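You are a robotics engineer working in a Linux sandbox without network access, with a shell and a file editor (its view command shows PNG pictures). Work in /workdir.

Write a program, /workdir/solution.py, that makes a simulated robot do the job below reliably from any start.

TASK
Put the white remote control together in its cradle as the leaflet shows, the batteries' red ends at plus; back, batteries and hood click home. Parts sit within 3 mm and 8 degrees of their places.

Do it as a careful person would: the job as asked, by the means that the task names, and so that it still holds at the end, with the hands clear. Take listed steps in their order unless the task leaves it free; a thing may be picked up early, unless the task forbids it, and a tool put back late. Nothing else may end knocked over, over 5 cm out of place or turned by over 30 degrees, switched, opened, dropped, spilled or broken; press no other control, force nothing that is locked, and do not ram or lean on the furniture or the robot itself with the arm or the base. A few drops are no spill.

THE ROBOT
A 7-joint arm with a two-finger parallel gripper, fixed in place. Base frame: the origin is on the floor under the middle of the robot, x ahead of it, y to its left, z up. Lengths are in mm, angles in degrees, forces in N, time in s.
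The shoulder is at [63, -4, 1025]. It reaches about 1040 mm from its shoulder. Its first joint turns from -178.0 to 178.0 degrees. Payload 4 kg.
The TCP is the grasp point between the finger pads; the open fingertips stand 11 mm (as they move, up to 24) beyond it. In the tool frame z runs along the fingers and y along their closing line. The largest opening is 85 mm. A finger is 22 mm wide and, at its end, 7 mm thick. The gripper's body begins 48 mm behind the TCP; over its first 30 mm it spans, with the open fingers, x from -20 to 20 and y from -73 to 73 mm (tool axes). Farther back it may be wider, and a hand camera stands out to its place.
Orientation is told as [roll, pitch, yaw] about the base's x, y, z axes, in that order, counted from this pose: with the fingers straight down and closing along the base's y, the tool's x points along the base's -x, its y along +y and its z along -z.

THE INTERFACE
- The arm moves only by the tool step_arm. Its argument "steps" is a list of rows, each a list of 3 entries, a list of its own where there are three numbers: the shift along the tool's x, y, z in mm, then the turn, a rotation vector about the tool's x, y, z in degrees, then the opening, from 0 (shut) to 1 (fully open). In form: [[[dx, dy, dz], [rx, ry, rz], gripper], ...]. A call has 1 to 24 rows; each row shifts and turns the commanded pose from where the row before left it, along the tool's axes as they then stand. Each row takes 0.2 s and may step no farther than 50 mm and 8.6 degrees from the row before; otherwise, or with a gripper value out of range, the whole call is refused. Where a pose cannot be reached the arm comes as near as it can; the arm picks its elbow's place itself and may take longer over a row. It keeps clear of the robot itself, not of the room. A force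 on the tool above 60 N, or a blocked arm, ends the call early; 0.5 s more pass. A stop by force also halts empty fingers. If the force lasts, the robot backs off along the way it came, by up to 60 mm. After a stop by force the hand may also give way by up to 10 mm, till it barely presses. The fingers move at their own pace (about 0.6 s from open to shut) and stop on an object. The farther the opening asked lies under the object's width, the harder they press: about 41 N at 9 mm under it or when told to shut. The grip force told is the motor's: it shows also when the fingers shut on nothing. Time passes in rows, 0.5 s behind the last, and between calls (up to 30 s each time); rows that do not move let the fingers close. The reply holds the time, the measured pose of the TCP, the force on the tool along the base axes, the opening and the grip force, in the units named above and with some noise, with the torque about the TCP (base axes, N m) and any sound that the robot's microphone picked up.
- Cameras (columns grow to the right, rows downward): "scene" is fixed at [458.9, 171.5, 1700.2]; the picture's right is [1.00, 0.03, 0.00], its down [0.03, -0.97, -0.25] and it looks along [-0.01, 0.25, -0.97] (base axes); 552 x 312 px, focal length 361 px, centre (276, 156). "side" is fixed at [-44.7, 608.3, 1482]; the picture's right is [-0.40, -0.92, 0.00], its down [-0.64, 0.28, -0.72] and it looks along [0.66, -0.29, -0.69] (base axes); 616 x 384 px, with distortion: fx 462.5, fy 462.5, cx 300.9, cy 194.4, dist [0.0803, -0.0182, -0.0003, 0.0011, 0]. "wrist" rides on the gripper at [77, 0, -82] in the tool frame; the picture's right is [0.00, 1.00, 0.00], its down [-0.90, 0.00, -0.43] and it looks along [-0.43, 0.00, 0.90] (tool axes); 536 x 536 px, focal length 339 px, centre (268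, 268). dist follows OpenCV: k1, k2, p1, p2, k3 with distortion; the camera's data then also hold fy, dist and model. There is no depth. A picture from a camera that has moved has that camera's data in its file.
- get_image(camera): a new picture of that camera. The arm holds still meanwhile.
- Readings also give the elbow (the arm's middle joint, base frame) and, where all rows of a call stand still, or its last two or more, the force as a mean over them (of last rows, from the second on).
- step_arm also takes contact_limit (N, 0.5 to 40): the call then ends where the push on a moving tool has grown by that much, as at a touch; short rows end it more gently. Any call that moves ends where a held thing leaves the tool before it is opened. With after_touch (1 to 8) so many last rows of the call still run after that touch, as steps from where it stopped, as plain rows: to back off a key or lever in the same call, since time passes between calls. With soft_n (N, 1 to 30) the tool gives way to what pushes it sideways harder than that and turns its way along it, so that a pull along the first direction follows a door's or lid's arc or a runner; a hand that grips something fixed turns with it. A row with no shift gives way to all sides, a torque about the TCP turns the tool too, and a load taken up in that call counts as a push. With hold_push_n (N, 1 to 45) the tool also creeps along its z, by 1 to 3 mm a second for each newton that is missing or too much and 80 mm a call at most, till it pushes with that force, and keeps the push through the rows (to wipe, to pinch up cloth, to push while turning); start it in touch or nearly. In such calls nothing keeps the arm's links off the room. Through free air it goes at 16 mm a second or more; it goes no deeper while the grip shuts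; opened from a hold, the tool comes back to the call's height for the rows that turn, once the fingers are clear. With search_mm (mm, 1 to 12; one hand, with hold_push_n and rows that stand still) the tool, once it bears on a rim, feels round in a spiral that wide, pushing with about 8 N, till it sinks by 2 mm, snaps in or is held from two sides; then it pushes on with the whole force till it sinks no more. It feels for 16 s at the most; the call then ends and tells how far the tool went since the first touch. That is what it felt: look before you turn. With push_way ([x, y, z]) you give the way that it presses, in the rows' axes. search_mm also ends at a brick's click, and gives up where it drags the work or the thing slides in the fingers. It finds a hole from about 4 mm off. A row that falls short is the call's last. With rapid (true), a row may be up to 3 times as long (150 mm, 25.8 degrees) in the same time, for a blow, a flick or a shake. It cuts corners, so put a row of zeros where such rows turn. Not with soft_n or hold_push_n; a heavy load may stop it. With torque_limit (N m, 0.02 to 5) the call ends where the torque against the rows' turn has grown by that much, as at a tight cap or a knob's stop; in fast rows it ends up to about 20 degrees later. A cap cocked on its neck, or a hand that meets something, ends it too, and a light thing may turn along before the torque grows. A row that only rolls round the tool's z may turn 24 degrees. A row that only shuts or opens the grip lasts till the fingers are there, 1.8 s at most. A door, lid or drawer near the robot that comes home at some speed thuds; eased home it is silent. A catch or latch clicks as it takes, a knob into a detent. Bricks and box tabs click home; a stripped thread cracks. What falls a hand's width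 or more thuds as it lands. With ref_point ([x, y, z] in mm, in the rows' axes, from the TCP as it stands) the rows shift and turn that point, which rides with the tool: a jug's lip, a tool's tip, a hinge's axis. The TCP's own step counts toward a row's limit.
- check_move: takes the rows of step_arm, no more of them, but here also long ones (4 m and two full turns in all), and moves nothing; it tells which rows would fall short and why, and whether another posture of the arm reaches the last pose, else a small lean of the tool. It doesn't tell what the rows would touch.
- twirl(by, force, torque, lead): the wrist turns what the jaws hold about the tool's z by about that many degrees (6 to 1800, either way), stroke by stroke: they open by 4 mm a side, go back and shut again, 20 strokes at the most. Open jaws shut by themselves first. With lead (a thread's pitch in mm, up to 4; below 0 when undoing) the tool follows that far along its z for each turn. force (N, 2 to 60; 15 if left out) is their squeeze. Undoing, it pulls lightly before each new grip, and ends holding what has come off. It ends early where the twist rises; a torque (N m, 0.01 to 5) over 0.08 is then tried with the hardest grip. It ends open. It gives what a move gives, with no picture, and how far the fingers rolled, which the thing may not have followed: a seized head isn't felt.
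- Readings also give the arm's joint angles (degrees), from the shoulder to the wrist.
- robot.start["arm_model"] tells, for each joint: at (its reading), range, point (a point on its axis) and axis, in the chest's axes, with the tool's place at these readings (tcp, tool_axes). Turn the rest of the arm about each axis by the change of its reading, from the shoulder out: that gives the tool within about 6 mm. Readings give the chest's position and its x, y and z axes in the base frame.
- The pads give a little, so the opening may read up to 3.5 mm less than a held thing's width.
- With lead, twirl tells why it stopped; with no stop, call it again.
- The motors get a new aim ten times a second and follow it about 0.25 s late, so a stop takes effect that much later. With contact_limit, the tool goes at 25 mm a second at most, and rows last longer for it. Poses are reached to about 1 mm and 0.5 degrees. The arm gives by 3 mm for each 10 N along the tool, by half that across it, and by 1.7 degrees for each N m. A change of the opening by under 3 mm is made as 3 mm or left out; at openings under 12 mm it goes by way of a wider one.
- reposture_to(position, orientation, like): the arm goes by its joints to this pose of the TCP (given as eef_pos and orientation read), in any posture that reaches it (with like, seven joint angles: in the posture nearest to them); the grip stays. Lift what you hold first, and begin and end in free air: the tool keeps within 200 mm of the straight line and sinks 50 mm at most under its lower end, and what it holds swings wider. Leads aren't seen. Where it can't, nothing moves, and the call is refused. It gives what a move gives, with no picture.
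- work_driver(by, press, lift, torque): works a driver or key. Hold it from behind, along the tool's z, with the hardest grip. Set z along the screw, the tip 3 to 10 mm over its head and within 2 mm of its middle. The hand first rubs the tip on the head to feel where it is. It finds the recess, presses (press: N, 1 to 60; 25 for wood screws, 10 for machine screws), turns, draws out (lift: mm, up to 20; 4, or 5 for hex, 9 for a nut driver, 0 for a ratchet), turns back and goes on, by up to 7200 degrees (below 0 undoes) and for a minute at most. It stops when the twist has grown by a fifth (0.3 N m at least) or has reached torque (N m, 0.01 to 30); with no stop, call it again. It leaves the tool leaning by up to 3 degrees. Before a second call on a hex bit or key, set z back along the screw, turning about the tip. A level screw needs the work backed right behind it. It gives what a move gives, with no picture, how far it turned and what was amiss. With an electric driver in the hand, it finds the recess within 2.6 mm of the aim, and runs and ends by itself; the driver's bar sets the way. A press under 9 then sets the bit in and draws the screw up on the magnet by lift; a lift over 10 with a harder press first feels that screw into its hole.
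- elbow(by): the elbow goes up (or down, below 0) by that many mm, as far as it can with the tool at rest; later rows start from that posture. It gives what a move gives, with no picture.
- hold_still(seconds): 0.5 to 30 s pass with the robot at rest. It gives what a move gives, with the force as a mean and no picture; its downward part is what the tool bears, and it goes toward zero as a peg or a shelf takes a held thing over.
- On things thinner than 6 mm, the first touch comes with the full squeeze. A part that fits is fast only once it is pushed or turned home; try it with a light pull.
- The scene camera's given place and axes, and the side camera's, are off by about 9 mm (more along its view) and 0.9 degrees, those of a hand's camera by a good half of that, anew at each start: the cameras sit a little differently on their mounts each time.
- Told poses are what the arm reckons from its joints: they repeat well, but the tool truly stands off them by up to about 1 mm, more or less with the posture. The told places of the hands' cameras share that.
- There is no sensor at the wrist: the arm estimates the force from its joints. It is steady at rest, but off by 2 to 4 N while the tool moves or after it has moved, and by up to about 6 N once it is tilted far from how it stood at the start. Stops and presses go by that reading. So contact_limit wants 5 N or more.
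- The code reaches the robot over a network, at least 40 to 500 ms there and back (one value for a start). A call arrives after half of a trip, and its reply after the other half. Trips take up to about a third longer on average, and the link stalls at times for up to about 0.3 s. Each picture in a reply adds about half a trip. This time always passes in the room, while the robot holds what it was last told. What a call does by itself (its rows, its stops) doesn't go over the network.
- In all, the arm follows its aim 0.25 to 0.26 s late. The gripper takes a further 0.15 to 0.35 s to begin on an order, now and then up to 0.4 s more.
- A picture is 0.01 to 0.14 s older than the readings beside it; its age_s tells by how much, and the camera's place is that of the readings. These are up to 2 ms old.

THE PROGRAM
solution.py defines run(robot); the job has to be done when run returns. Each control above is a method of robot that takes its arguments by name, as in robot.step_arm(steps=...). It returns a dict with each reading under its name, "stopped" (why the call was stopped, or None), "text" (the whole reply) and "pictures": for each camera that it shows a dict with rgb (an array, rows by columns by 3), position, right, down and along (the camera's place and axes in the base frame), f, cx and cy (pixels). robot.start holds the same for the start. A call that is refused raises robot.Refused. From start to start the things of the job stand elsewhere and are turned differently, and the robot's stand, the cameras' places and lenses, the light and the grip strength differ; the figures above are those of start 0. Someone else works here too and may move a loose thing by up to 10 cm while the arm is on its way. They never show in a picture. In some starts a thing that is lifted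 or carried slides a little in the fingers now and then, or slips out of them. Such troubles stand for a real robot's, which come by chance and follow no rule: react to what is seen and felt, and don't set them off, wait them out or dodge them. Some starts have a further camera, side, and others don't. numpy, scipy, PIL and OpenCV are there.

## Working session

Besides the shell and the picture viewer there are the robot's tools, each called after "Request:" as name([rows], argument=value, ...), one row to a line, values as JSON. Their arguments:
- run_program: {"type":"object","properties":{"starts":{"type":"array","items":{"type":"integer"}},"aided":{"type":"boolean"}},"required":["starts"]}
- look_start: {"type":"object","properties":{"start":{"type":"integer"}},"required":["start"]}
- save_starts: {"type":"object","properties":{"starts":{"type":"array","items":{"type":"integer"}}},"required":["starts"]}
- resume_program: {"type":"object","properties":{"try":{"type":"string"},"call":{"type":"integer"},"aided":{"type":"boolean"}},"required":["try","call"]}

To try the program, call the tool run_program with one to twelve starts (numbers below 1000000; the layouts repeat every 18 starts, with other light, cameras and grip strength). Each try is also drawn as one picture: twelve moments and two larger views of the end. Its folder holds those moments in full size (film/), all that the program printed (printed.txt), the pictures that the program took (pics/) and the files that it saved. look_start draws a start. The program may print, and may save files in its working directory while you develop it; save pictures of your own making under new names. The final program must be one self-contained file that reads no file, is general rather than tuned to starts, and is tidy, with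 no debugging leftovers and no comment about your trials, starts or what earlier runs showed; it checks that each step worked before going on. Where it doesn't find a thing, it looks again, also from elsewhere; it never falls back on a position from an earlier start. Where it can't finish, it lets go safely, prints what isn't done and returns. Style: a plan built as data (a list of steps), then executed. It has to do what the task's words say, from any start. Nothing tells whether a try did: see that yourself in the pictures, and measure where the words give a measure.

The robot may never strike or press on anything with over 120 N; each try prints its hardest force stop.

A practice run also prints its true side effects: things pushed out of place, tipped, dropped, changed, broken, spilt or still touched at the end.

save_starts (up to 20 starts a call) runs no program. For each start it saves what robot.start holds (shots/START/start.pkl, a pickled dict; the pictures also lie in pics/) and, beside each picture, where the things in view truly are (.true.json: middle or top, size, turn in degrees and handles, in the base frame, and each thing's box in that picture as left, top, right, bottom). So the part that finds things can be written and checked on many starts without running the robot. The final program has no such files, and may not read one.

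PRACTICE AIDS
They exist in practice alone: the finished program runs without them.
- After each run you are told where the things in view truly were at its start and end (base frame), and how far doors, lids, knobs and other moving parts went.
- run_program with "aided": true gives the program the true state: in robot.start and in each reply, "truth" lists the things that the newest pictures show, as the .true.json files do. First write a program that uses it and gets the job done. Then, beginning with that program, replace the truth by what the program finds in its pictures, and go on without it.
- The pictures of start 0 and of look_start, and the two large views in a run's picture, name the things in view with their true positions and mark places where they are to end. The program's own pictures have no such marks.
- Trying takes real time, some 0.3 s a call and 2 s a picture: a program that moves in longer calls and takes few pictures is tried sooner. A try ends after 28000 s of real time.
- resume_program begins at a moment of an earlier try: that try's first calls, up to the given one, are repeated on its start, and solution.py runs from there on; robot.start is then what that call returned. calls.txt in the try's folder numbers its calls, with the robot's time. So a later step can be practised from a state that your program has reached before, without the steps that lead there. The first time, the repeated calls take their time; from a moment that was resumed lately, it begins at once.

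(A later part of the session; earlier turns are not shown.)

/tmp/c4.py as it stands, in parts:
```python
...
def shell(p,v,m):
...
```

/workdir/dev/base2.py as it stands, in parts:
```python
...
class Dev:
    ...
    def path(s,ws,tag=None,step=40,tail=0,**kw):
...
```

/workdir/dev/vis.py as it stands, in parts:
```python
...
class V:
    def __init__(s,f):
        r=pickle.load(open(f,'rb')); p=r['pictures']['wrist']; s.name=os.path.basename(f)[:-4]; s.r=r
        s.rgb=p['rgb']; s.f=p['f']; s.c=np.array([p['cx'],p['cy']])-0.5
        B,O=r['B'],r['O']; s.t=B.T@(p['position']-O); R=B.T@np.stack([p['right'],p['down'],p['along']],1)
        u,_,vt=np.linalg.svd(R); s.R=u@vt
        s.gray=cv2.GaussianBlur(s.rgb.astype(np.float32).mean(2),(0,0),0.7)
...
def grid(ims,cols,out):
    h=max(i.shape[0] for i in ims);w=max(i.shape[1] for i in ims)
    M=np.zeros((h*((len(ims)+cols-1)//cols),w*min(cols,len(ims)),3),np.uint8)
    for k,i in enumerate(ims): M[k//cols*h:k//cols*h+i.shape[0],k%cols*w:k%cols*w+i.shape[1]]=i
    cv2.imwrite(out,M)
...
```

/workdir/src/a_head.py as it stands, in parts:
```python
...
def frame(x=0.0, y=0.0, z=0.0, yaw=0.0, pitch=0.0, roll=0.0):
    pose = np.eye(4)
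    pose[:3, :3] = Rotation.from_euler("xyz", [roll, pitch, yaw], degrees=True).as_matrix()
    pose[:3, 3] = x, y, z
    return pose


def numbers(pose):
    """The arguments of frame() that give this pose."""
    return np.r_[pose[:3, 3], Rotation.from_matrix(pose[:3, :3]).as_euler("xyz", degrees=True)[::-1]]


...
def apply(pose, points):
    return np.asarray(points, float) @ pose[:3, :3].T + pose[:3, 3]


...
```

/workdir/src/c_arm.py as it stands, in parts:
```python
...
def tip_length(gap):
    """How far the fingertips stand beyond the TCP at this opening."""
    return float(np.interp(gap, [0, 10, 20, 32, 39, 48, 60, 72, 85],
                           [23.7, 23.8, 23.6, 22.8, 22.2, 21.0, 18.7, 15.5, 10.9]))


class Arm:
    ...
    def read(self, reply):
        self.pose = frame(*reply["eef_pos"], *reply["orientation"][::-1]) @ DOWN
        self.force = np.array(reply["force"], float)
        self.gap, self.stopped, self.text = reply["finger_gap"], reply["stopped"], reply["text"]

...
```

View /tmp/m.png

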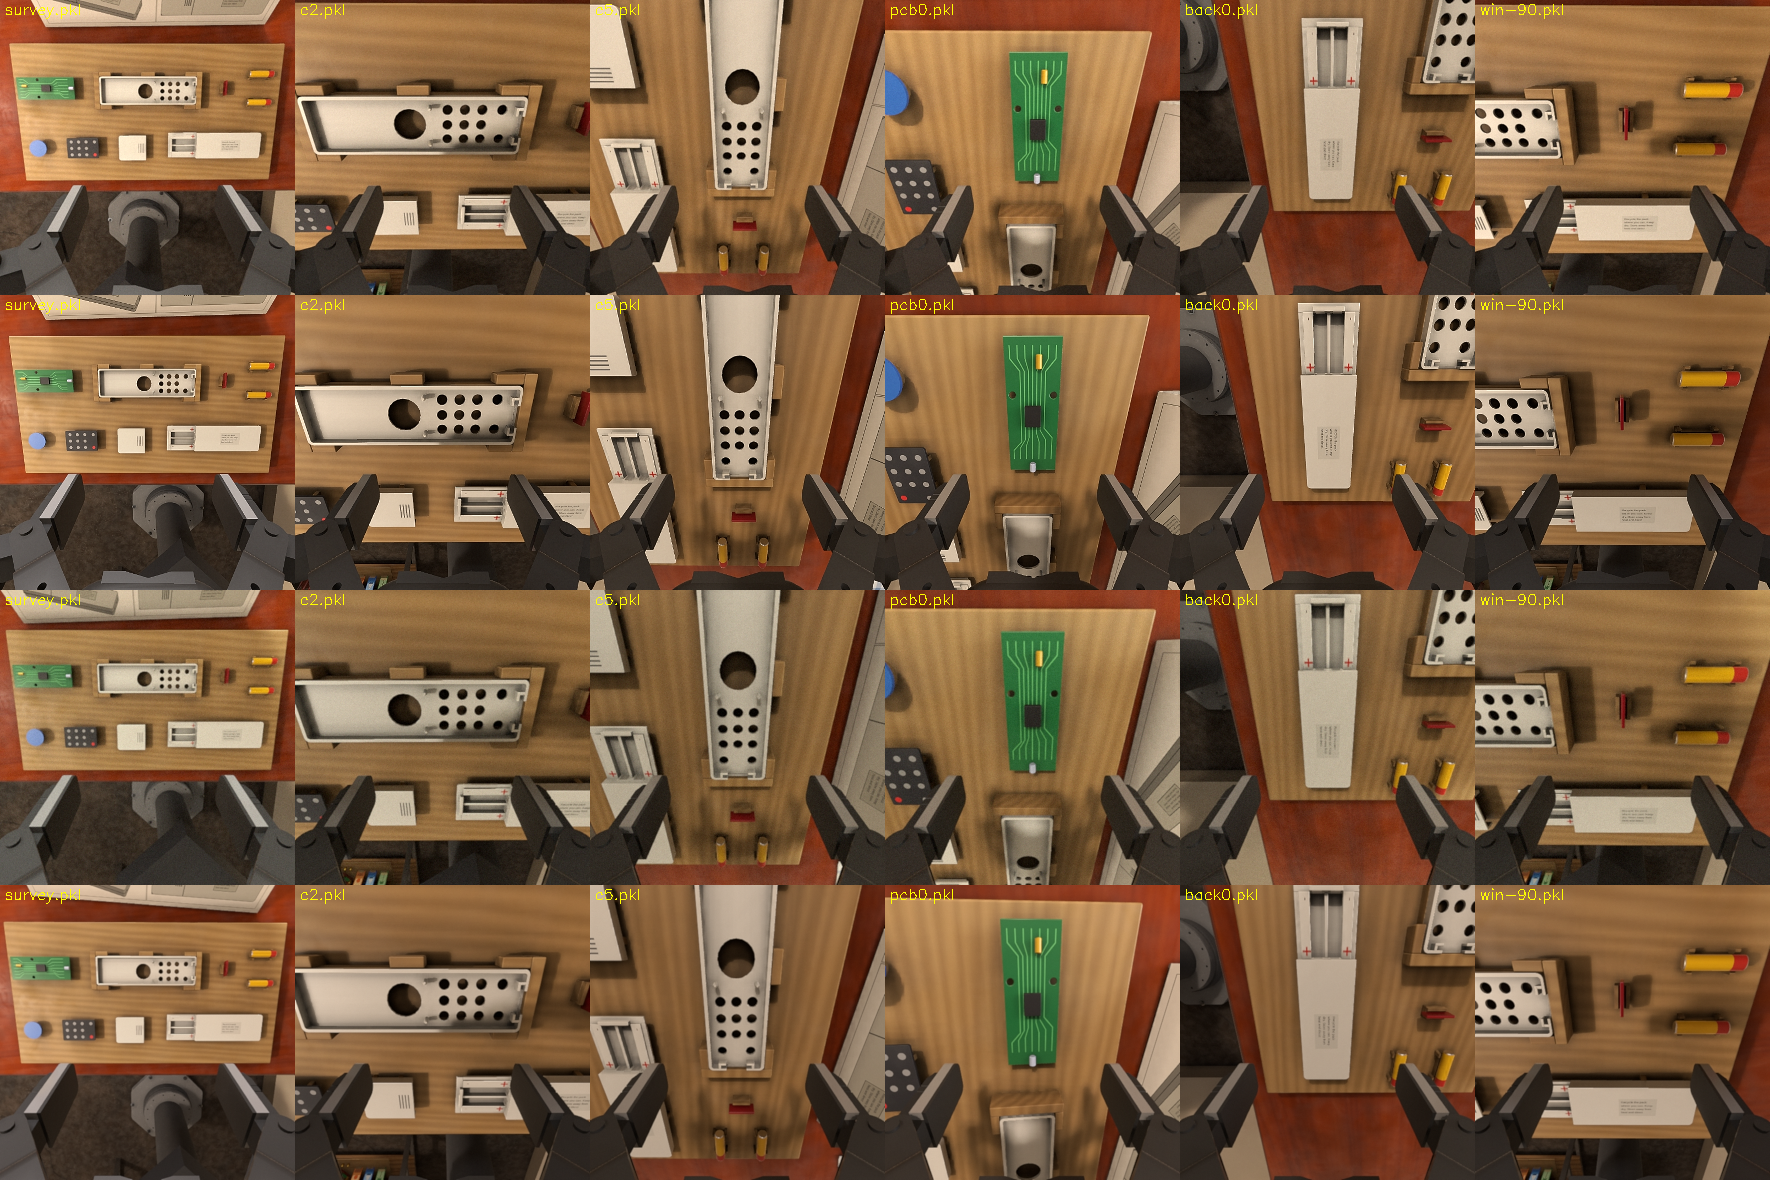

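```bash
cd /workdir && cat > src/b_vision.py <<'E'

# ---------------------------------------------------------------- pictures

def ramp(value, zero, one):
    return np.clip((value - zero) / (one - zero), 0, 1)


def camera_pose(data):
    left, _, right = np.linalg.svd(np.column_stack([data["right"], data["down"], data["along"]]))
    pose = np.eye(4)
    pose[:3, :3], pose[:3, 3] = left @ right, data["position"]
    return pose


class Picture:
    """A picture with its camera's pose, as told and as corrected."""

    def __init__(self, data, correction=np.eye(4), blockers=()):
        self.rgb = cv2.GaussianBlur(np.float32(data["rgb"]), (0, 0), 0.7)
        self.told = camera_pose(data)
        self.camera = self.told @ correction
        self.focal = data["f"], data.get("fy", data["f"])
        self.centre = data["cx"] - 0.5, data["cy"] - 0.5
        self.radial = np.r_[data.get("dist", []), 0, 0][:2]
        self.free = np.pad(np.ones(np.subtract(self.rgb.shape[:2], 6), np.uint8), 3)
        for corners in blockers:
            outline = np.column_stack(self.pixels(*apply(inv(self.camera), corners).T))
            cv2.fillConvexPoly(self.free, cv2.convexHull(np.int32(outline)), 0)

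    def pixels(self, x, y, z):
        """Column and row of points given in the camera's axes."""
        z = np.maximum(z, 1)
        x, y = x / z, y / z
        if self.radial.any():
            square = np.minimum(x * x + y * y, 1.5)
            bulge = 1 + square * (self.radial[0] + square * self.radial[1])
            x, y = x * bulge, y * bulge
        return x * self.focal[0] + self.centre[0], y * self.focal[1] + self.centre[1]

    def project(self, pose, points):
        """Pixels of points of a thing whose pose is given in the camera's axes."""
        return np.column_stack(self.pixels(*apply(pose, points).T))

    def index(self, column, row):
        height, width = self.free.shape
        return np.int32(np.clip(row + 0.5, 0, height - 1)) * width + np.int32(np.clip(column + 0.5, 0, width - 1))

    @cached_property
    def paints(self):
        """For each colour, how much each pixel has it."""
        red, green, blue = np.moveaxis(self.rgb + 4, 2, 0)
        warm, cool = np.log(red / green), np.log(blue / green)
        wood = ramp(warm, .14, .24) * ramp(warm, .62, .48) * ramp(cool, -.25, -.38) * ramp(cool, -1, -.8)
        grey = ramp(warm, .32, .2) * ramp(warm, -.25, -.1) * ramp(cool, -.42, -.28) * ramp(cool, .35, .2)
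        light = green / np.average(green, weights=wood + 1e-4)
        return {"wood": wood,
                "white": grey * ramp(light, .55, .85),
                "black": grey * ramp(light, 1.3, .9),
                "light": ramp(light, .2, 1.7),
                "green": ramp(warm, 0, -.2) * ramp(cool, .15, -.05),
                "blue": ramp(cool, .08, .25) * ramp(warm, .1, -.05),
                "yellow": ramp(cool, -.8, -1.1) * ramp(warm, .75, .55),
                "red": ramp(warm, .5, .85) * ramp(cool, -.5, -.25)}

    @cached_property
    def contrasts(self):
        """For each colour, a mix of the channels that falls where that colour ends."""
        mixes = {"white": (0, 0, 1), "light": (.4, .3, .3), "black": (-1, 0, 0), "green": (-1, 1, 0),
                 "blue": (-.6, 0, .6), "yellow": (0, .4, -.8), "red": (.4, -.8, 0), "ink": (0, -1, 0)}
        return {name: self.rgb @ np.float32(mix) for name, mix in mixes.items()}


# ---------------------------------------------------------------- shapes
# A patch is (colour, weight, points). An edge is a function that takes the eye's place in the
# part's axes and gives (colour, points, directions along the edge, directions out of the colour).

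def area(x0, x1, y0, y1, z=0.0, step=6.0):
    xs, ys = (np.linspace(a, b, int(np.ceil(abs(b - a) / step)) + 1) for a, b in ((x0, x1), (y0, y1)))
    return np.array([(x, y, z) for x in xs for y in ys])


def border(x0, x1, y, z=0.0, step=7.0):
    points = area(x0, x1, -y, y, z, step)
    return points[np.isin(points[:, 0], (x0, x1)) | (np.abs(points[:, 1]) == y)]


def circle(x, y, radius, z=0.0, count=12):
    turn = (np.arange(count) + 0.25) * 2 * np.pi / count
    return np.column_stack([x + radius * np.cos(turn), y + radius * np.sin(turn), np.full(count, z)])


def flat_edge(colour, points, outward, wall, inverse=False):
    """The edge of a level face. Where its wall faces the eye, the wall's foot stands in for it;
    with a wall of None that stretch is left out."""
    along = np.cross([0, 0, 1], outward)

    def seen(eye):
        facing = ((eye - points) * outward).sum(1) > 0.03 * norm(eye - points, axis=1)
        keep = ~facing | (wall is not None)
        shown = points - np.outer(facing, [0, 0, wall or 0])
        return colour, shown[keep], along[keep], outward[keep] * (-1 if inverse else 1)
    return seen


def box_edge(colour, x0, x1, y, z=0.0, wall=None, sides="-+LR", corner=3.0, step=3.0, at=0.0):
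    """Sides of a rectangle: - and + are its ends, L and R its flanks."""
    stretches = {"-": (area(x0, x0, corner - y, y - corner, z, step), (-1, 0, 0)),
                 "+": (area(x1, x1, corner - y, y - corner, z, step), (1, 0, 0)),
                 "L": (area(x0 + corner, x1 - corner, y, y, z, step), (0, 1, 0)),
                 "R": (area(x0 + corner, x1 - corner, -y, -y, z, step), (0, -1, 0))}
    points = np.vstack([stretches[side][0] for side in sides]) + [0, at, 0]
    outward = np.vstack([np.tile(stretches[side][1], (len(stretches[side][0]), 1)) for side in sides])
    return flat_edge(colour, points, outward, wall)


def round_edge(colour, centres, radius, z=0.0, wall=None, hole=False, count=12):
    points = np.vstack([circle(x, y, radius, z, count) for x, y in centres])
    outward = np.tile(circle(0, 0, -1 if hole else 1, 0, count), (len(centres), 1))
    return flat_edge(colour, points, outward, wall)


def upright_edge(colour, x, y, depth):
    """The two upright edges of a box that the eye sees against what lies behind."""
    def seen(eye):
        corners = np.array([(a, b, 0) for a in (-x, x) for b in (-y, y)])
        across = np.cross([0, 0, 1], -eye) / (norm(eye[:2]) + 1e-6)
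        order = np.argsort(corners @ across)
        drops = np.outer(np.linspace(1.5, depth, 5), [0, 0, -1])
        points = np.vstack([corners[order[0]] + drops, corners[order[-1]] + drops])
        keep = np.full(10, norm(eye[:2]) > 0.25 * eye[2])
        return colour, points[keep], np.tile([0, 0, 1], (10, 1))[keep], np.outer([-1] * 5 + [1] * 5, across)[keep]
    return seen


def rod_flanks(colour, x0, x1, radius):
    """The outline of a stretch of a rod that lies along x."""
    def seen(eye):
        across = np.array([0, eye[2], -eye[1]]) / norm(eye[1:])
        axis = area(x0, x1, 0, 0, step=2.0)
        outward = np.repeat([across, -across], len(axis), axis=0)
        return colour, np.tile(axis, (2, 1)) + radius * outward, np.tile([1, 0, 0], (len(outward), 1)), outward
    return seen


def rod_band(colour, x, radius, way):
    """The visible arc of a ring round that rod; the colour ends towards this way along x."""
    def seen(eye):
        turn = np.arctan2(eye[1], eye[2]) + np.linspace(-0.8, 0.8, 9)
        radial = np.column_stack([0 * turn, np.sin(turn), np.cos(turn)])
        return colour, radial * radius + [x, 0, 0], np.cross([1, 0, 0], radial), np.tile([way, 0, 0], (9, 1))
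    return seen


@dataclass
class Shape:
    patches: list
    edges: list = field(default_factory=list)


# ---------------------------------------------------------------- finding and measuring

def spread(*offsets):
    """Poses for all combinations of these values of x, y, z, yaw, pitch and roll."""
    offsets += (0,) * (6 - len(offsets))
    table = np.stack(np.meshgrid(*map(np.atleast_1d, offsets)), -1).reshape(-1, 6)
    poses = np.tile(np.eye(4), (len(table), 1, 1))
    poses[:, :3, :3] = Rotation.from_euler("xyz", table[:, :2:-1], degrees=True).as_matrix()
    poses[:, :3, 3] = table[:, :3]
    return poses


def span(half, step):
    return np.arange(-(half // step), half // step + 1) * float(step)


def likeness(patches, pictures, poses):
    """How well the colours fit the patches at each of the poses: about 1 at best."""
    scores = np.zeros(len(poses))
    for colour, weight, points in patches:
        total, count = np.zeros((2, len(poses)))
        for picture in pictures:
            local = np.float32(inv(picture.camera)[:3] @ poses)
            places = local[:, :, :3] @ np.float32(points.T) + local[:, :, 3:]
            index = picture.index(*picture.pixels(*np.moveaxis(places, 1, 0)))
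            free = picture.free.ravel()[index]
            total += (picture.paints[colour].ravel()[index] * free).sum(1)
            count += free.sum(1)
        unseen = np.maximum(0.5 * len(points) - count, 0)
        scores += weight * (total + 0.4 * unseen) / (count + unseen)
    return scores


def search(shape, pictures, places, turns, steps):
    """The best of the places, each turned in these ways, improved with steps that shrink."""
    colour, _, points = shape.patches[0]
    middle = points[np.argsort(norm(points - points.mean(0), axis=1))[:1]]
    tries = []
    for turn in turns:
        poses = places @ turn
        poses = poses[likeness([(colour, 1, middle)], pictures, poses) > 0.3]
        if len(poses):
            scores = likeness(shape.patches, pictures, poses)
            tries.append((scores.max(), poses[scores.argmax()]))
    results = [(0.0, places[0])]
    for _, pose in sorted(tries, key=lambda entry: -entry[0])[:5]:
        for scale in (1, 0.7, 0.5, 0.35, 0.25):
            poses = pose @ spread(*(np.array([0, -1, 1]) * step * scale if step else 0 for step in steps))
            scores = likeness(shape.patches, pictures, poses)
            pose = poses[scores.argmax()]
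        results.append((scores.max(), pose))
    return max(results, key=lambda entry: entry[0])


@dataclass
class Matches:
    """Points on a shape's edges, and where the edges lie in a picture."""
    picture: Picture
    points: np.ndarray
    pixels: np.ndarray
    normals: np.ndarray
    groups: np.ndarray
    sought: int

    def misses(self, pose):
        return ((self.picture.project(pose, self.points) - self.pixels) * self.normals).sum(1)


def match_edges(shape, picture, pose, reach):
    """Looks for the edges within reach (pixels) of where the pose (camera's axes) puts them."""
    offsets = np.arange(-reach - 1, reach + 1.1, 0.5)
    found, sought = [], 0
    for group, edge in enumerate(shape.edges):
        colour, points, along, outward = edge(inv(pose)[:3, 3])
        here = picture.project(pose, points)
        normals = (picture.project(pose, points + 0.1 * along) - here)[:, ::-1] * [1, -1]
        normals /= norm(normals, axis=1, keepdims=True) + 1e-9
        normals *= np.sign(((picture.project(pose, points + 0.1 * outward) - here) * normals).sum(1))[:, None]
        line = here[:, None] + normals[:, None] * offsets[:, None]
        values = map_coordinates(picture.contrasts[colour], [line[..., 1], line[..., 0]], order=1, mode="nearest")
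        fall = values[:, :-2] - values[:, 2:]
        before, peak, after = fall[:, :-2], fall[:, 1:-1], fall[:, 2:]
        merit = np.sqrt(np.abs(peak)) * ((peak >= before) & (peak > after) & (peak > 2.5))
        best = (merit * np.exp(-0.5 * (offsets[2:-2] / reach) ** 2)).argmax(1)
        pick = np.arange(len(points)), best
        shift = 0.25 * (before - after)[pick] / np.minimum((before + after - 2 * peak)[pick], -1e-6)
        free = picture.free.ravel()[picture.index(*here.T)] > 0
        good = free & (merit[pick] > 0)
        pixels = here + normals * (offsets[2:-2][best] + shift)[:, None]
        found.append((points[good], pixels[good], normals[good], np.full(good.sum(), group)))
        sought += free.sum()
    return Matches(picture, *map(np.concatenate, zip(*found)), sought)


def adjust(matches, pose, slack, mount_slack, start):
    """Robust least squares. The unknowns: the pose's change, the camera mount's, how much each
    edge has swollen by blur, and a small shift for each picture. Gives them and the misses."""
    swellings = len(start) - 12 - 3 * len(matches)
    sigmas = np.r_[slack, mount_slack, [0.3] * swellings, [0.15 * (len(matches) > 1)] * 3 * len(matches)]
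    loose = np.flatnonzero(sigmas)

    def misses(values):
        thing, mount = pose @ frame(*values[:6]), frame(*values[6:12])
        shifts = values[12 + swellings:].reshape(-1, 3)
        local = [inv(m.picture.camera @ mount) @ thing + np.pad(shift[:, None], ((0, 1), (3, 0)))
                 for m, shift in zip(matches, shifts)]
        return np.concatenate([m.misses(place) + values[12 + m.groups] for m, place in zip(matches, local)])

    values = start.copy()
    for width in (3, 1.5, 0.8, 0.5, 0.4, 0.4):
        miss = misses(values)
        slopes = np.column_stack([(misses(values + step) - miss) * 1e3 for step in 1e-3 * np.eye(len(values))[loose]])
        weighted = slopes.T / (0.5 ** 2 * (1 + (miss / width) ** 2))
        prior = sigmas[loose] ** -2.0
        values[loose] -= np.linalg.solve(weighted @ slopes + np.diag(prior), weighted @ miss + prior * values[loose])
    return values, misses(values)


def measure(shape, pictures, pose, slack, reaches=(6, 3, 2)):
    """Fits the pose, within its slack, to the edges. Gives it, and the share of them that fit."""
    values = np.zeros(12 + len(shape.edges) + 3 * len(pictures))
    for reach in reaches:
        matches = [match_edges(shape, p, inv(p.camera) @ pose @ frame(*values[:6]), reach) for p in pictures]
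        values, miss = adjust(matches, pose, slack, np.zeros(6), values)
    return pose @ frame(*values[:6]), (np.abs(miss) < 0.8).sum() / max(sum(m.sought for m in matches), 12)

E
cat > src/d_parts.py <<'E'

# ---------------------------------------------------------------- the parts
# Each has x towards the remote's window end and z up, with z = 0 on its top face
# (the shell: on its floor; a battery: on its axis).

KEYS = [(x, y) for x in (-21, -7, 7, 23) for y in (-12.5, 0, 12.5) if (x, y) != (23, 0)]
KEY_HOLES = [(x + 47, y) for x, y in KEYS]


def spots(centres, z=0.0):
    return np.array([(x, y, z) for x, y in centres])


def plus_mark(y):
    return [box_edge("ink", -42.9, -36.9, 0.65, -7.5, 0, "LR", 0.6, 5, y),
            box_edge("ink", -40.55, -39.25, 3, -7.5, 0, "-+", 0.6, 5, y)]


BOARD = Shape([("wood", 1, np.vstack([border(-243, 243, 123, step=30), area(-200, 200, -10, 10, step=50)])),
               ("wood", -1, border(-257, 257, 137, step=30))])
SHELL = Shape([("white", .6, area(-76, -24, -14, 14, step=13)), ("white", .4, border(-85, 85, 23, 7, 10)),
               ("white", -.5, border(-89, 89, 27, 5, 10)),
               ("white", -.4, circle(-5, 0, 10)), ("white", -.4, spots(KEY_HOLES))],
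              [round_edge("light", KEY_HOLES, 4.05, hole=True),
               round_edge("light", [(-5, 0)], 13.2, hole=True, count=36),
               box_edge("white", -86, 86, 24, 7, sides="-LR", corner=6, step=5)])
ROCKER = Shape([("blue", 1, np.vstack([circle(0, 0, 0, count=1), circle(0, 0, 15, count=20)])),
                ("blue", -1, circle(0, 0, 17.5, -1, 20))],
               [round_edge("blue", [(0, 0)], 16, wall=2.4, count=48)])
MAT = Shape([("black", .8, np.vstack([border(-28.5, 28.5, 18), area(-14, 14, -6, 6, step=14)])),
             ("black", -.5, border(-32, 32, 21.5, -1)),
             ("red", .2, spots([(23, -12.5)])), ("light", .5, spots(KEYS)), ("light", -.5, area(-14, 14, -12.5, 12.5, step=14))],
            [round_edge("black", KEYS, 2.84, wall=0, hole=True, count=8), box_edge("black", -29.8, 29.8, 19.4)])
CIRCUIT = Shape([("green", 1, np.vstack([border(-49.5, 49.5, 18), spots([(-12, 0)])])),
                 ("green", -.8, border(-53, 53, 21.5, -1)),
                 ("green", -.3, np.vstack([spots([(-13.7, -15), (-13.7, 15)]), spots([(-36, 5)], 3), spots([(49, 0)], 3)]))],
                [box_edge("green", -51, 51, 19.4, wall=1.4, corner=2)])
WINDOW = Shape([("red", 1, np.vstack([area(0, 0, -12, 12, z, 3) for z in (-0.5, -4)])),
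                ("red", -.6, border(-4, 4, 15, 0.5, 4))],
               [box_edge("red", -1.3, 1.3, 13, sides="-+", corner=1.5, step=1.5),
                box_edge("red", -1.3, 1.3, 13, sides="LR", corner=0.7, step=0.3), upright_edge("red", 1.3, 13, 6)])
BACK = Shape([("white", .6, area(-28, 84, -22, 22, step=16)), ("white", .4, border(-84, -40, 22, -9.2)),
              ("white", -.7, np.vstack([border(-89, 89, 28, -6, 9)])),
              ("red", .3, spots([(-39.9, -16.6), (-39.9, 16.6)], -7.5))],
             [box_edge("white", -32.8, 86.1, 24, sides="+LR", corner=6, step=4),
              box_edge("white", -86.1, -32.8, 24, -9.2, sides="-LR", corner=6, step=4),
              *plus_mark(-16.6), *plus_mark(16.6)])
BATTERY = Shape([("yellow", .6, area(-19, 10, -3, 3, 2, 3)), ("red", .4, area(15, 20, -2.5, 2.5, 2, 2.5)),
                 ("yellow", -.5, border(-25, 15, 7, 0, 5))],
                [rod_flanks("yellow", -19, 10, 5.25), rod_flanks("red", 14.5, 20, 5.25),
                 rod_band("red", 12.2, 5.25, -1), rod_band("yellow", -21.7, 5.25, -1), rod_band("red", 21.7, 5.25, 1)])
HOOD = Shape([("white", 1, area(-23, 24, -22, 22, step=8)), ("white", -.8, border(-30, 30, 28, -3)),
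              ("light", .6, area(-20, -12, -8, 8, step=2)), ("light", -.6, area(12, 21, -8, 8, step=1.5))],
             [box_edge("white", -25.6, 25.6, 24, corner=6),
              *(box_edge("ink", x - 0.55, x + 0.55, 9.5, wall=0, sides="-+", corner=1.5) for x in (12.05, 15.05, 18.05, 21.05))])

E
cat > dev/t.py <<'E'
import sys,pickle,glob,time,os,json
sys.path.insert(0,'/workdir/dev')
from vis import grid
for f in sorted(glob.glob('/workdir/src/[a-d]_*.py')): exec(open(f).read())
np.set_printoptions(suppress=True,linewidth=200,precision=2)
MOUNT=np.array([[0,-.9033,-.429,77],[1,0,0,0],[0,-.429,.9033,-82],[0,0,0,1.]])
def hand_blockers(gap):
    inner,tip=gap/2-.3,tip_length(gap)
    boxes=[[(12.5,inner,inner+9,tip+1),(12.5,inner,inner+20,tip-40)],[(15,inner+6,inner+32,tip-40),(20,0,80,-58)]]
    return [np.array([(sx*x,side*y,z) for x,*ys,z in box for y in ys for sx in(-1,1)]) for box in boxes for side in(-1,1)]
def load(f,corr=np.eye(4)):
    r=pickle.load(open(f,'rb')); d=r['pictures']['wrist']; gap=r['gap'] if 'gap' in r else r['last']['finger_gap']
    tool=camera_pose(d)@inv(MOUNT)
    p=Picture(d,corr,[apply(tool,b) for b in hand_blockers(gap)]); p.r=r; p.name=os.path.basename(f)[:-4]; p.tool=tool; p.raw=d['rgb']; return p
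def draw(p,shape=None,pose=None,k=3,half=None,mask=False,txt=''):
    im=cv2.resize(np.ascontiguousarray(p.raw[:,:,::-1]),None,fx=k,fy=k,interpolation=cv2.INTER_CUBIC)
    if mask:
        c,_=cv2.findContours(cv2.resize(p.free,None,fx=k,fy=k,interpolation=0),cv2.RETR_LIST,1); cv2.drawContours(im,c,-1,(255,0,255),1)
    if shape is not None:
        L=inv(p.camera)@pose; al=[]
        for e in shape.edges:
            for q in p.project(L,e(inv(L)[:3,3])[1]): cv2.circle(im,tuple(np.int32((q+.5)*k)),1,(255,255,0),-1); al.append(q)
        m=match_edges(shape,p,L,2)
        for q in m.pixels: im[tuple(np.clip(np.int32((q+.5)*k)[::-1],0,im.shape[0]-1))]=(0,0,255)
        if half:
            c=np.int32((np.min(al,0)+np.max(al,0))/2*k); im=cv2.getRectSubPix(im,(2*half[0],2*half[1]),tuple(map(float,c)))
    cv2.putText(im,p.name+txt,(3,13),0,.45,(0,255,255),1); return im
E
cat > /tmp/a.py <<'E'
exec(open('/workdir/dev/t.py').read())
O=json.load(open('/workdir/dev/origins.json'))
for i in range(18):
    s=pickle.load(open(f'/workdir/shots/{i}/start.pkl','rb')); out=[]
    for cam in ('scene','side'):
        p=Picture(s['pictures'][cam]); t=time.time()
        sc,T=search(BOARD,[p],spread(span(900,16)+200,span(900,16),775),spread(0,0,0,np.arange(0,180,6)),(12,12,25,4))
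        S=frame(*O[str(i)],774,-45)@frame(0,-45); n=numbers(inv(S)@T)[:4]; n[3]=(n[3]+90)%180-90
        out+=[cam,round(sc,2),np.round(n),round(time.time()-t,1)]
    print(i,*out)
E
python3 /tmp/a.py
```

```text
0 scene 0.89 [-7. -5.  4.  0.] 0.7 side 1.0 [ -2. -11.  14.   1.] 1.1
1 scene 0.87 [  8. -11.   6.   0.] 0.9 side 1.0 [-26.  -2.  25.   1.] 0.9
2 scene 0.9 [ 9. -8. 31. -1.] 0.6 side 0.91 [ 19. -23.  26.   1.] 1.3
3 scene 1.0 [17. -0.  1. -1.] 0.6 side 0.98 [-35. -26.   2.  -1.] 0.8
4 scene 1.0 [ 14. -17.  -6.  -1.] 0.5 side 0.99 [-17. -10.  26.   1.] 0.7
5 scene 1.0 [-2. -3. -5.  1.] 0.5 side 0.82 [-47. -32.  32.   1.] 0.7
6 scene 0.89 [ 4.  4. -5. -1.] 0.6 side 0.99 [-22. -13.  26.   0.] 0.6
7 scene 1.0 [  8. -16.  -4.  -2.] 0.5 side 0.8 [-88. -10.  -8.   0.] 0.7
8 scene 0.99 [ 6. -2. 18. -1.] 0.5 side 0.65 [  4. 101.  -5.   2.] 0.8
9 scene 0.96 [-5. -1.  2.  0.] 0.5 side 0.94 [-5. 12. -2.  0.] 0.8
10 scene 1.0 [11.  0. -2.  0.] 0.6 side 0.93 [ -5. -17.   1.   0.] 0.8
11 scene 0.91 [ 22.   2. -12.   1.] 0.5 side 0.96 [-50. -29.  38.   1.] 0.7
12 scene 1.0 [ -8. -10.  22.  -0.] 0.5 side 0.7 [206. -14.  22.   1.] 0.9
13 scene 1.0 [ 8.  4. -6.  0.] 0.5 side 0.9 [-21. -19.  35.   1.] 0.8
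14 scene 1.0 [-3. 15.  1.  0.] 0.5 side 0.91 [-30. -23.  20.   1.] 0.9
15 scene 1.0 [ 17. -17.   5.   1.] 0.6 side 1.0 [-14. -20.  21.  -0.] 0.7
16 scene 1.0 [ -5. -12. -12.  -0.] 0.6 side 0.94 [-19.  -5.  18.  -0.] 0.7
17 scene 1.0 [-14. -16.   8.  -1.] 0.5 side 0.97 [-11. -13.  18.   0.] 0.6
```

```bash
cd /workdir && cat >> dev/t.py <<'E'
def calib(pics,shell,verbose=False,floor=None):
    poses=[]
    for p in pics:
        sc,T=search(SHELL,[p],shell@spread(span(21,3),span(21,3),span(8,8)),spread(0,0,0,0),(2,2,5,1))
        T2,q=measure(SHELL,[p],T,(3,3,6,1.5,1,1)); poses.append(T2)
        if verbose: print('  ',p.name,round(sc,2),round(q,2),numbers(inv(shell)@T)[:4],numbers(inv(shell)@T2))
    values=np.zeros(12+len(SHELL.edges)+3*len(pics))
    ms=[match_edges(SHELL,p,inv(p.camera)@T,2) for p,T in zip(pics,poses)]
    n=numbers(poses[-1]); n[4:]=0; start=frame(*n)
    if floor is not None: start[2,3]=floor
    for it in range(2):
        values,miss=adjust(ms,start,(20,20,20 if floor is None else .15,2,.05,.05),(10,10,15,1,1,1),values)
    return start@frame(*values[:6]),frame(*values[6:12]),values,miss
E
cat > /tmp/a.py <<'E'
exec(open('/workdir/dev/t.py').read())
touch={0:0,3:.3,6:.5,10:.9,13:.1,14:.7,2:0,16:.2}
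C={}
for i in touch:
    d=f'/workdir/runs/013_start{i}/'; p=load(d+'survey.pkl'); S=p.r['S']; t=time.time()
    sc,T=search(SHELL,[p],S@frame(10,-35,25)@spread(span(250,4),span(130,4),0),spread(0,0,0,np.arange(0,360,5)+2),(3,3,12,3))
    T2,q=measure(SHELL,[p],T,(3,3,10,1.5,1,1),(4,2,2))
    print(i,'survey',round(sc,2),numbers(inv(S)@T)[:4],round(q,2),numbers(inv(S)@T2),round(time.time()-t,1))
    n=numbers(T2);n[4:]=0
    pics=[load(d+f'c{k}.pkl') for k in range(6)]
    sh,corr,v,miss=calib(pics,frame(*n),verbose=i in(13,))
    print('   shell',numbers(inv(S)@sh)-[0,0,touch[i],0,0,0],'mount',v[6:12],'swell',v[12:15],'shift',np.abs(v[15:]).max().round(2),np.median(abs(miss)).round(2),round(time.time()-t,1))
    sh,corr,v,miss=calib(pics,frame(*n),floor=774+touch[i]+13.6)
    print('   shell',numbers(inv(S)@sh)-[0,0,touch[i],0,0,0],'mount',v[6:12])
    C[i]=sh,corr
pickle.dump(C,open('/workdir/dev/cal13.pkl','wb'))
E
python3 /tmp/a.py
```

```text
0 survey 1.0 [-5.73 -5.52  7.    0.65] 1.0 [-5.14 -6.12 10.44  0.2   0.03  0.08] 0.3
   shell [ 0.06  0.24 13.92 -0.09 -0.02 -0.01] mount [ 4.55 -7.03 -4.54  0.44  0.04 -0.19] swell [-0.05 -0.07  0.12] shift 0.22 0.11 0.7
   shell [ 0.06  0.25 13.65 -0.09 -0.02 -0.01] mount [ 4.55 -7.13 -4.3   0.44  0.04 -0.19]
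3 survey 0.77 [227.67 -98.65  15.4   -1.1 ] 0.24 [227.45 -98.14  13.81  -0.13   0.07  -0.  ] 0.4
   shell [ 226.08 -101.09   32.76    1.14    0.     -0.  ] mount [ -3.46   7.17 -22.28   0.82  -0.11  -0.19] swell [-0.04  0.01  0.05] shift 0.03 0.67 0.6
   shell [ 237.9  -103.11   13.6     0.04    0.     -0.  ] mount [ -3.06   2.42 -17.24   0.81   0.1    0.59]
6 survey 0.74 [227.32 -99.14  22.    -0.65] 0.25 [228.41 -96.61  23.67   0.76   0.19  -0.02] 0.3
   shell [221.95 -92.43  18.87  -0.41  -0.    -0.  ] mount [-4.24  1.3   7.24 -0.05  0.27  0.39] swell [ 0.04 -0.03  0.  ] shift 0.0 0.26 0.6
   shell [224.04 -92.38  13.6   -0.36  -0.    -0.  ] mount [-3.71 -0.25 10.43 -0.01  0.3   0.55]
10 survey 0.76 [226.72 -97.03  19.    -0.1 ] 0.2 [227.38 -96.85  17.23  -0.06   0.28  -0.06] 0.3
   shell [211.42 -88.53  20.35  -0.01  -0.    -0.  ] mount [-4.06  4.09 10.4   0.11  0.12  0.45] swell [ 0.03 -0.04 -0.03] shift 0.0 0.3 0.6
   shell [214.08 -88.44  13.6    0.03  -0.     0.  ] mount [-3.45  2.14 14.46  0.16  0.18  0.67]
13 survey 0.76 [224.53 -96.43  25.    -0.75] 0.24 [225.17 -94.74  26.28  -0.26   0.09  -0.03] 0.4
   c0 0.4 0.17 [-5.6   6.02  0.    0.3 ] [-5.6   6.25 -0.67  0.48  0.06  0.  ]
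   c1 0.0 0.0 [-21. -21.  -8.  -0.] [-21. -21.  -8.  -0.   0.   0.]
   c2 0.24 0.0 [-20.     3.9  -11.5   -0.35] [-20.     3.9  -11.5   -0.35   0.     0.  ]
   c3 0.0 0.0 [-21. -21.  -8.  -0.] [-21. -21.  -8.  -0.   0.   0.]
   c4 0.66 0.07 [ 2.  -3.  -8.  -0.5] [ 1.96 -3.   -7.42 -0.5   0.09 -0.1 ]
   c5 0.19 0.0 [-0.99  0.5  -8.   -0.75] [-0.99  0.5  -8.   -0.75  0.    0.  ]
   shell [220.8  -93.03  22.09  -0.67   0.    -0.  ] mount [ 1.49  1.34  3.46  0.21  0.26 -0.1 ] swell [ 0.   -0.01 -0.  ] shift 0.0 0.37 0.6
   shell [226.92 -94.32  13.6   -0.68   0.    -0.  ] mount [ 2.41 -1.16  6.6   0.26  0.33  0.06]
14 survey 0.77 [ 225.29 -100.39   20.8    -0.7 ] 0.2 [ 224.86 -100.1    23.12   -1.35   -0.29   -0.02] 0.4
   shell [214.86 -87.45  24.67  -3.9   -0.     0.  ] mount [-5.93  1.82  1.67 -0.4   0.26  0.78] swell [ 0.09 -0.05 -0.11] shift 0.0 0.32 0.6
   shell [218.34 -86.74  13.6   -3.76  -0.     0.  ] mount [-4.61 -2.01  9.77 -0.3   0.35  0.98]
2 survey 0.98 [ 5.1   5.45 17.8  -0.  ] 1.0 [ 5.15  5.13 20.13 -0.34 -0.01  0.03] 0.4
   shell [ 0.23  0.14 14.11 -0.18  0.01 -0.01] mount [-1.75  2.24  6.27 -0.2  -0.47 -0.23] swell [-0.14 -0.15  0.14] shift 0.15 0.12 0.6
   shell [ 0.23  0.15 13.67 -0.19  0.01 -0.01] mount [-1.75  2.08  6.66 -0.2  -0.47 -0.23]
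16 survey 0.71 [-105.34    0.3    19.6  -179.95] 0.29 [-103.      1.2    16.32 -179.69   -0.3    -0.09] 0.4
   shell [ -93.57   -3.61   19.56 -178.3    -0.01   -0.  ] mount [-4.84  6.37 -0.14 -1.33  1.    1.16] swell [ 0.24 -0.1  -0.67] shift 0.38 0.29 0.6
   shell [ -94.78   -4.     13.64 -178.14   -0.01    0.  ] mount [-5.06  3.32  5.28 -1.48  1.09  0.83]
```

```bash
cd /workdir && python3 - <<'E'
s=open('src/b_vision.py').read()
a=s.index('def likeness'); b=s.index('@dataclass\nclass Matches')
s=s[:a]+'''def likeness(patches, pictures, poses):
    """How well the colours fit the patches at each of the poses, from 0 to 1."""
    scores = np.ones(len(poses))
    for colour, weight, points in patches:
        total, count = np.zeros((2, len(poses)))
        for picture in pictures:
            local = np.float32(inv(picture.camera)[:3] @ poses)
            places = local[:, :, :3] @ np.float32(points.T) + local[:, :, 3:]
            index = picture.index(*picture.pixels(*np.moveaxis(places, 1, 0)))
            free, paint = picture.free.ravel()[index], picture.paints[colour].ravel()[index]
            total += ((paint if weight > 0 else 1 - paint) * free).sum(1)
            count += free.sum(1)
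        unseen = np.maximum(0.6 * len(points) - count, 0)
        scores *= (0.05 + 0.95 * (total + 0.3 * unseen) / (count + unseen)) ** abs(weight)
    return scores


def search(shape, pictures, places, turns, steps, count=5):
    """The best few of the places, turned in these ways and improved with steps that shrink.
    Gives pairs of likeness and pose, the best first."""
    colour, _, points = shape.patches[0]
    middle = points[np.argsort(norm(points - points.mean(0), axis=1))[:1]]
    poses = np.concatenate([(places @ turn)[likeness([(colour, 1, middle)], pictures, places @ turn) > 0.4]
                            for turn in turns])
    scores = np.concatenate([likeness(shape.patches, pictures, poses[first:first + 4000])
                             for first in range(0, len(poses) + 1, 4000)])
    results = []
    while len(results) < count and scores.max(initial=0) > 0:
        pose = poses[scores.argmax()]
        scores[(norm(poses[:, :3, 3] - pose[:3, 3], axis=1) < 12) & (poses[:, :3, 0] @ pose[:3, 0] > 0.9)] = 0
        for scale in (1, 1, 0.7, 0.5, 0.35, 0.25):
            near = pose @ spread(*(np.array([0, -1, 1]) * step * scale if step else 0 for step in steps))
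            fits = likeness(shape.patches, pictures, near)
            pose = near[fits.argmax()]
        results.append((fits.max(), pose))
    return sorted(results, key=lambda entry: -entry[0])


'''+s[b:]
s=s.replace('''                "light": ramp(light, .2, 1.7),
''','''                "ink": ramp(green / cv2.morphologyEx(green, cv2.MORPH_CLOSE, np.ones((15, 15))), .92, .75),
                "dot": ramp(red / cv2.morphologyEx(red, cv2.MORPH_OPEN, np.ones((21, 21))), 1.15, 1.45),
''')
s=s.replace("# A patch is (colour, weight, points).","# A patch is (colour, weight, points); a weight below 0 asks for anything but that colour.\n#")
open('src/b_vision.py','w').write(s)
s=open('src/d_parts.py').read()
a=s.index('BOARD = ')
s=s[:a]+'''BOARD = Shape([("wood", 1, np.vstack([border(-243, 243, 123, step=30), area(-200, 200, -10, 10, step=50)])),
               ("wood", -1, border(-257, 257, 137, step=30))])
SHELL = Shape([("white", 1, area(-76, -24, -14, 14, step=13)), ("white", .5, border(-85, 85, 23, 7, 10)),
               ("white", -.7, border(-89, 89, 27, 5, 10)),
               ("white", -.7, circle(-5, 0, 10)), ("white", -.4, spots(KEY_HOLES))],
              [round_edge("light", KEY_HOLES, 4.05, hole=True),
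               round_edge("light", [(-5, 0)], 13.2, hole=True, count=36),
               box_edge("white", -86, 86, 24, 7, sides="-LR", corner=6, step=5)])
ROCKER = Shape([("blue", 1, np.vstack([circle(0, 0, 0, count=1), circle(0, 0, 15, count=20)])),
                ("blue", -1, circle(0, 0, 17.5, -1, 20))],
               [round_edge("blue", [(0, 0)], 16, wall=2.4, count=48)])
MAT = Shape([("black", 1, np.vstack([border(-28, 28, 17.5), area(-14, 14, -6, 6, step=14)])),
             ("black", -.4, border(-32, 32, 21.5, -1)), ("red", .15, spots([(23, -12.5)])),
             ("dot", .7, spots(KEYS)), ("dot", -.5, area(-14, 14, -12.5, 12.5, step=14))],
            [round_edge("black", KEYS, 2.84, wall=0, hole=True, count=8), box_edge("black", -29.8, 29.8, 19.4)])
CIRCUIT = Shape([("green", 1.5, np.vstack([border(-49.5, 49.5, 18), spots([(-12, 0)])])),
                 ("green", -1.5, border(-53, 53, 21.5, -1)),
                 ("green", -.4, np.vstack([spots([(-13.7, -15), (-13.7, 15)]), spots([(-36, 5), (49, 0)], 3)]))],
                [box_edge("green", -51, 51, 19.4, wall=1.4, corner=2)])
WINDOW = Shape([("red", 1, np.vstack([area(0, 0, -12, 12, z, 3) for z in (-0.5, -4)])),
                ("red", -1, border(-4, 4, 15, 0.5, 4))],
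               [box_edge("red", -1.3, 1.3, 13, sides="-+", corner=1.5, step=1.5),
                box_edge("red", -1.3, 1.3, 13, sides="LR", corner=0.7, step=0.3), upright_edge("red", 1.3, 13, 6)])
BACK = Shape([("white", 1.5, area(-28, 84, -22, 22, step=16)), ("white", 1, border(-84, -40, 22, -9.2)),
              ("white", -1, border(-89, 89, 28, -6, 9)),
              ("white", -.25, spots([(-39.9, -16.6), (-39.9, 16.6)], -7.5))],
             [box_edge("white", -32.8, 86.1, 24, sides="+LR", corner=6, step=4),
              box_edge("white", -86.1, -32.8, 24, -9.2, sides="-LR", corner=6, step=4),
              *plus_mark(-16.6), *plus_mark(16.6)])
BATTERY = Shape([("yellow", 1, area(-19, 10, -3, 3, 2, 3)), ("red", .5, area(15, 20, -2.5, 2.5, 2, 2.5)),
                 ("yellow", -1, border(-25, 15, 7, 0, 5))],
                [rod_flanks("yellow", -19, 10, 5.25), rod_flanks("red", 14.5, 20, 5.25),
                 rod_band("red", 12.2, 5.25, -1), rod_band("yellow", -21.7, 5.25, -1), rod_band("red", 21.7, 5.25, 1)])
HOOD = Shape([("white", 1.5, area(-23, 24, -22, 22, step=8)), ("white", -1, border(-30, 30, 28, -3)),
              ("ink", -1, area(-20, 6, -8, 8, step=4)), ("ink", .4, area(12, 21, -8, 8, step=3))],
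             [box_edge("white", -25.6, 25.6, 24, corner=6),
              *(box_edge("ink", x - 0.55, x + 0.55, 9.5, wall=0, sides="-+", corner=1.5) for x in (12.05, 15.05, 18.05, 21.05))])

'''
open('src/d_parts.py','w').write(s)
s=open('dev/t.py').read().replace("(2,2,5,1))","(2,2,5,1),1)[0]"); open('dev/t.py','w').write(s)
s=open('/tmp/a.py').read().replace("(3,3,12,3))","(3,3,12,3))[0]"); open('/tmp/a.py','w').write(s)
E
python3 /tmp/a.py
```

```text
0 survey 1.0 [-5.73 -5.52  7.    0.65] 1.0 [-5.14 -6.12 10.44  0.2   0.03  0.08] 0.3
   shell [ 0.06  0.24 13.92 -0.09 -0.02 -0.01] mount [ 4.55 -7.03 -4.54  0.44  0.04 -0.19] swell [-0.05 -0.07  0.12] shift 0.22 0.11 0.6
   shell [ 0.06  0.25 13.65 -0.09 -0.02 -0.01] mount [ 4.55 -7.13 -4.3   0.44  0.04 -0.19]
3 survey 0.69 [226.71 -96.28  12.4    1.7 ] 0.2 [226.49 -96.96  15.89   0.55  -0.12  -0.05] 0.3Traceback (most recent call last):
  File "/tmp/a.py", line 11, in <module>
    sh,corr,v,miss=calib(pics,frame(*n),verbose=i in(13,))
                   ~~~~~^^^^^^^^^^^^^^^^^^^^^^^^^^^^^^^^^^
  File "<string>", line 31, in calib
IndexError: list index out of range
```

```bash
cd /workdir && cat > /tmp/b.py <<'E'
exec(open('/workdir/dev/t.py').read())
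ims=[]
for i in (3,13):
    p=load(f'/workdir/runs/013_start{i}/survey.pkl'); S=p.r['S']; print(numbers(S))
    ims.append(draw(p,SHELL,S@frame(z=13.6),1,mask=True))
    P=p.paints; ims.append(np.uint8(255*np.dstack([P['blue']+P['white'],P['green']+P['white']+P['yellow'],P['red']+P['white']+P['yellow']]).clip(0,1)))
    ims.append(np.uint8(255*np.dstack([P['black'],P['dot'],P['ink']])))
grid(ims,3,'/tmp/m.png')
E
python3 /tmp/b.py
```

```text
[448.63 561.86 774.   -45.     0.     0.  ]
[413.63 597.86 774.   -45.     0.     0.  ]
```

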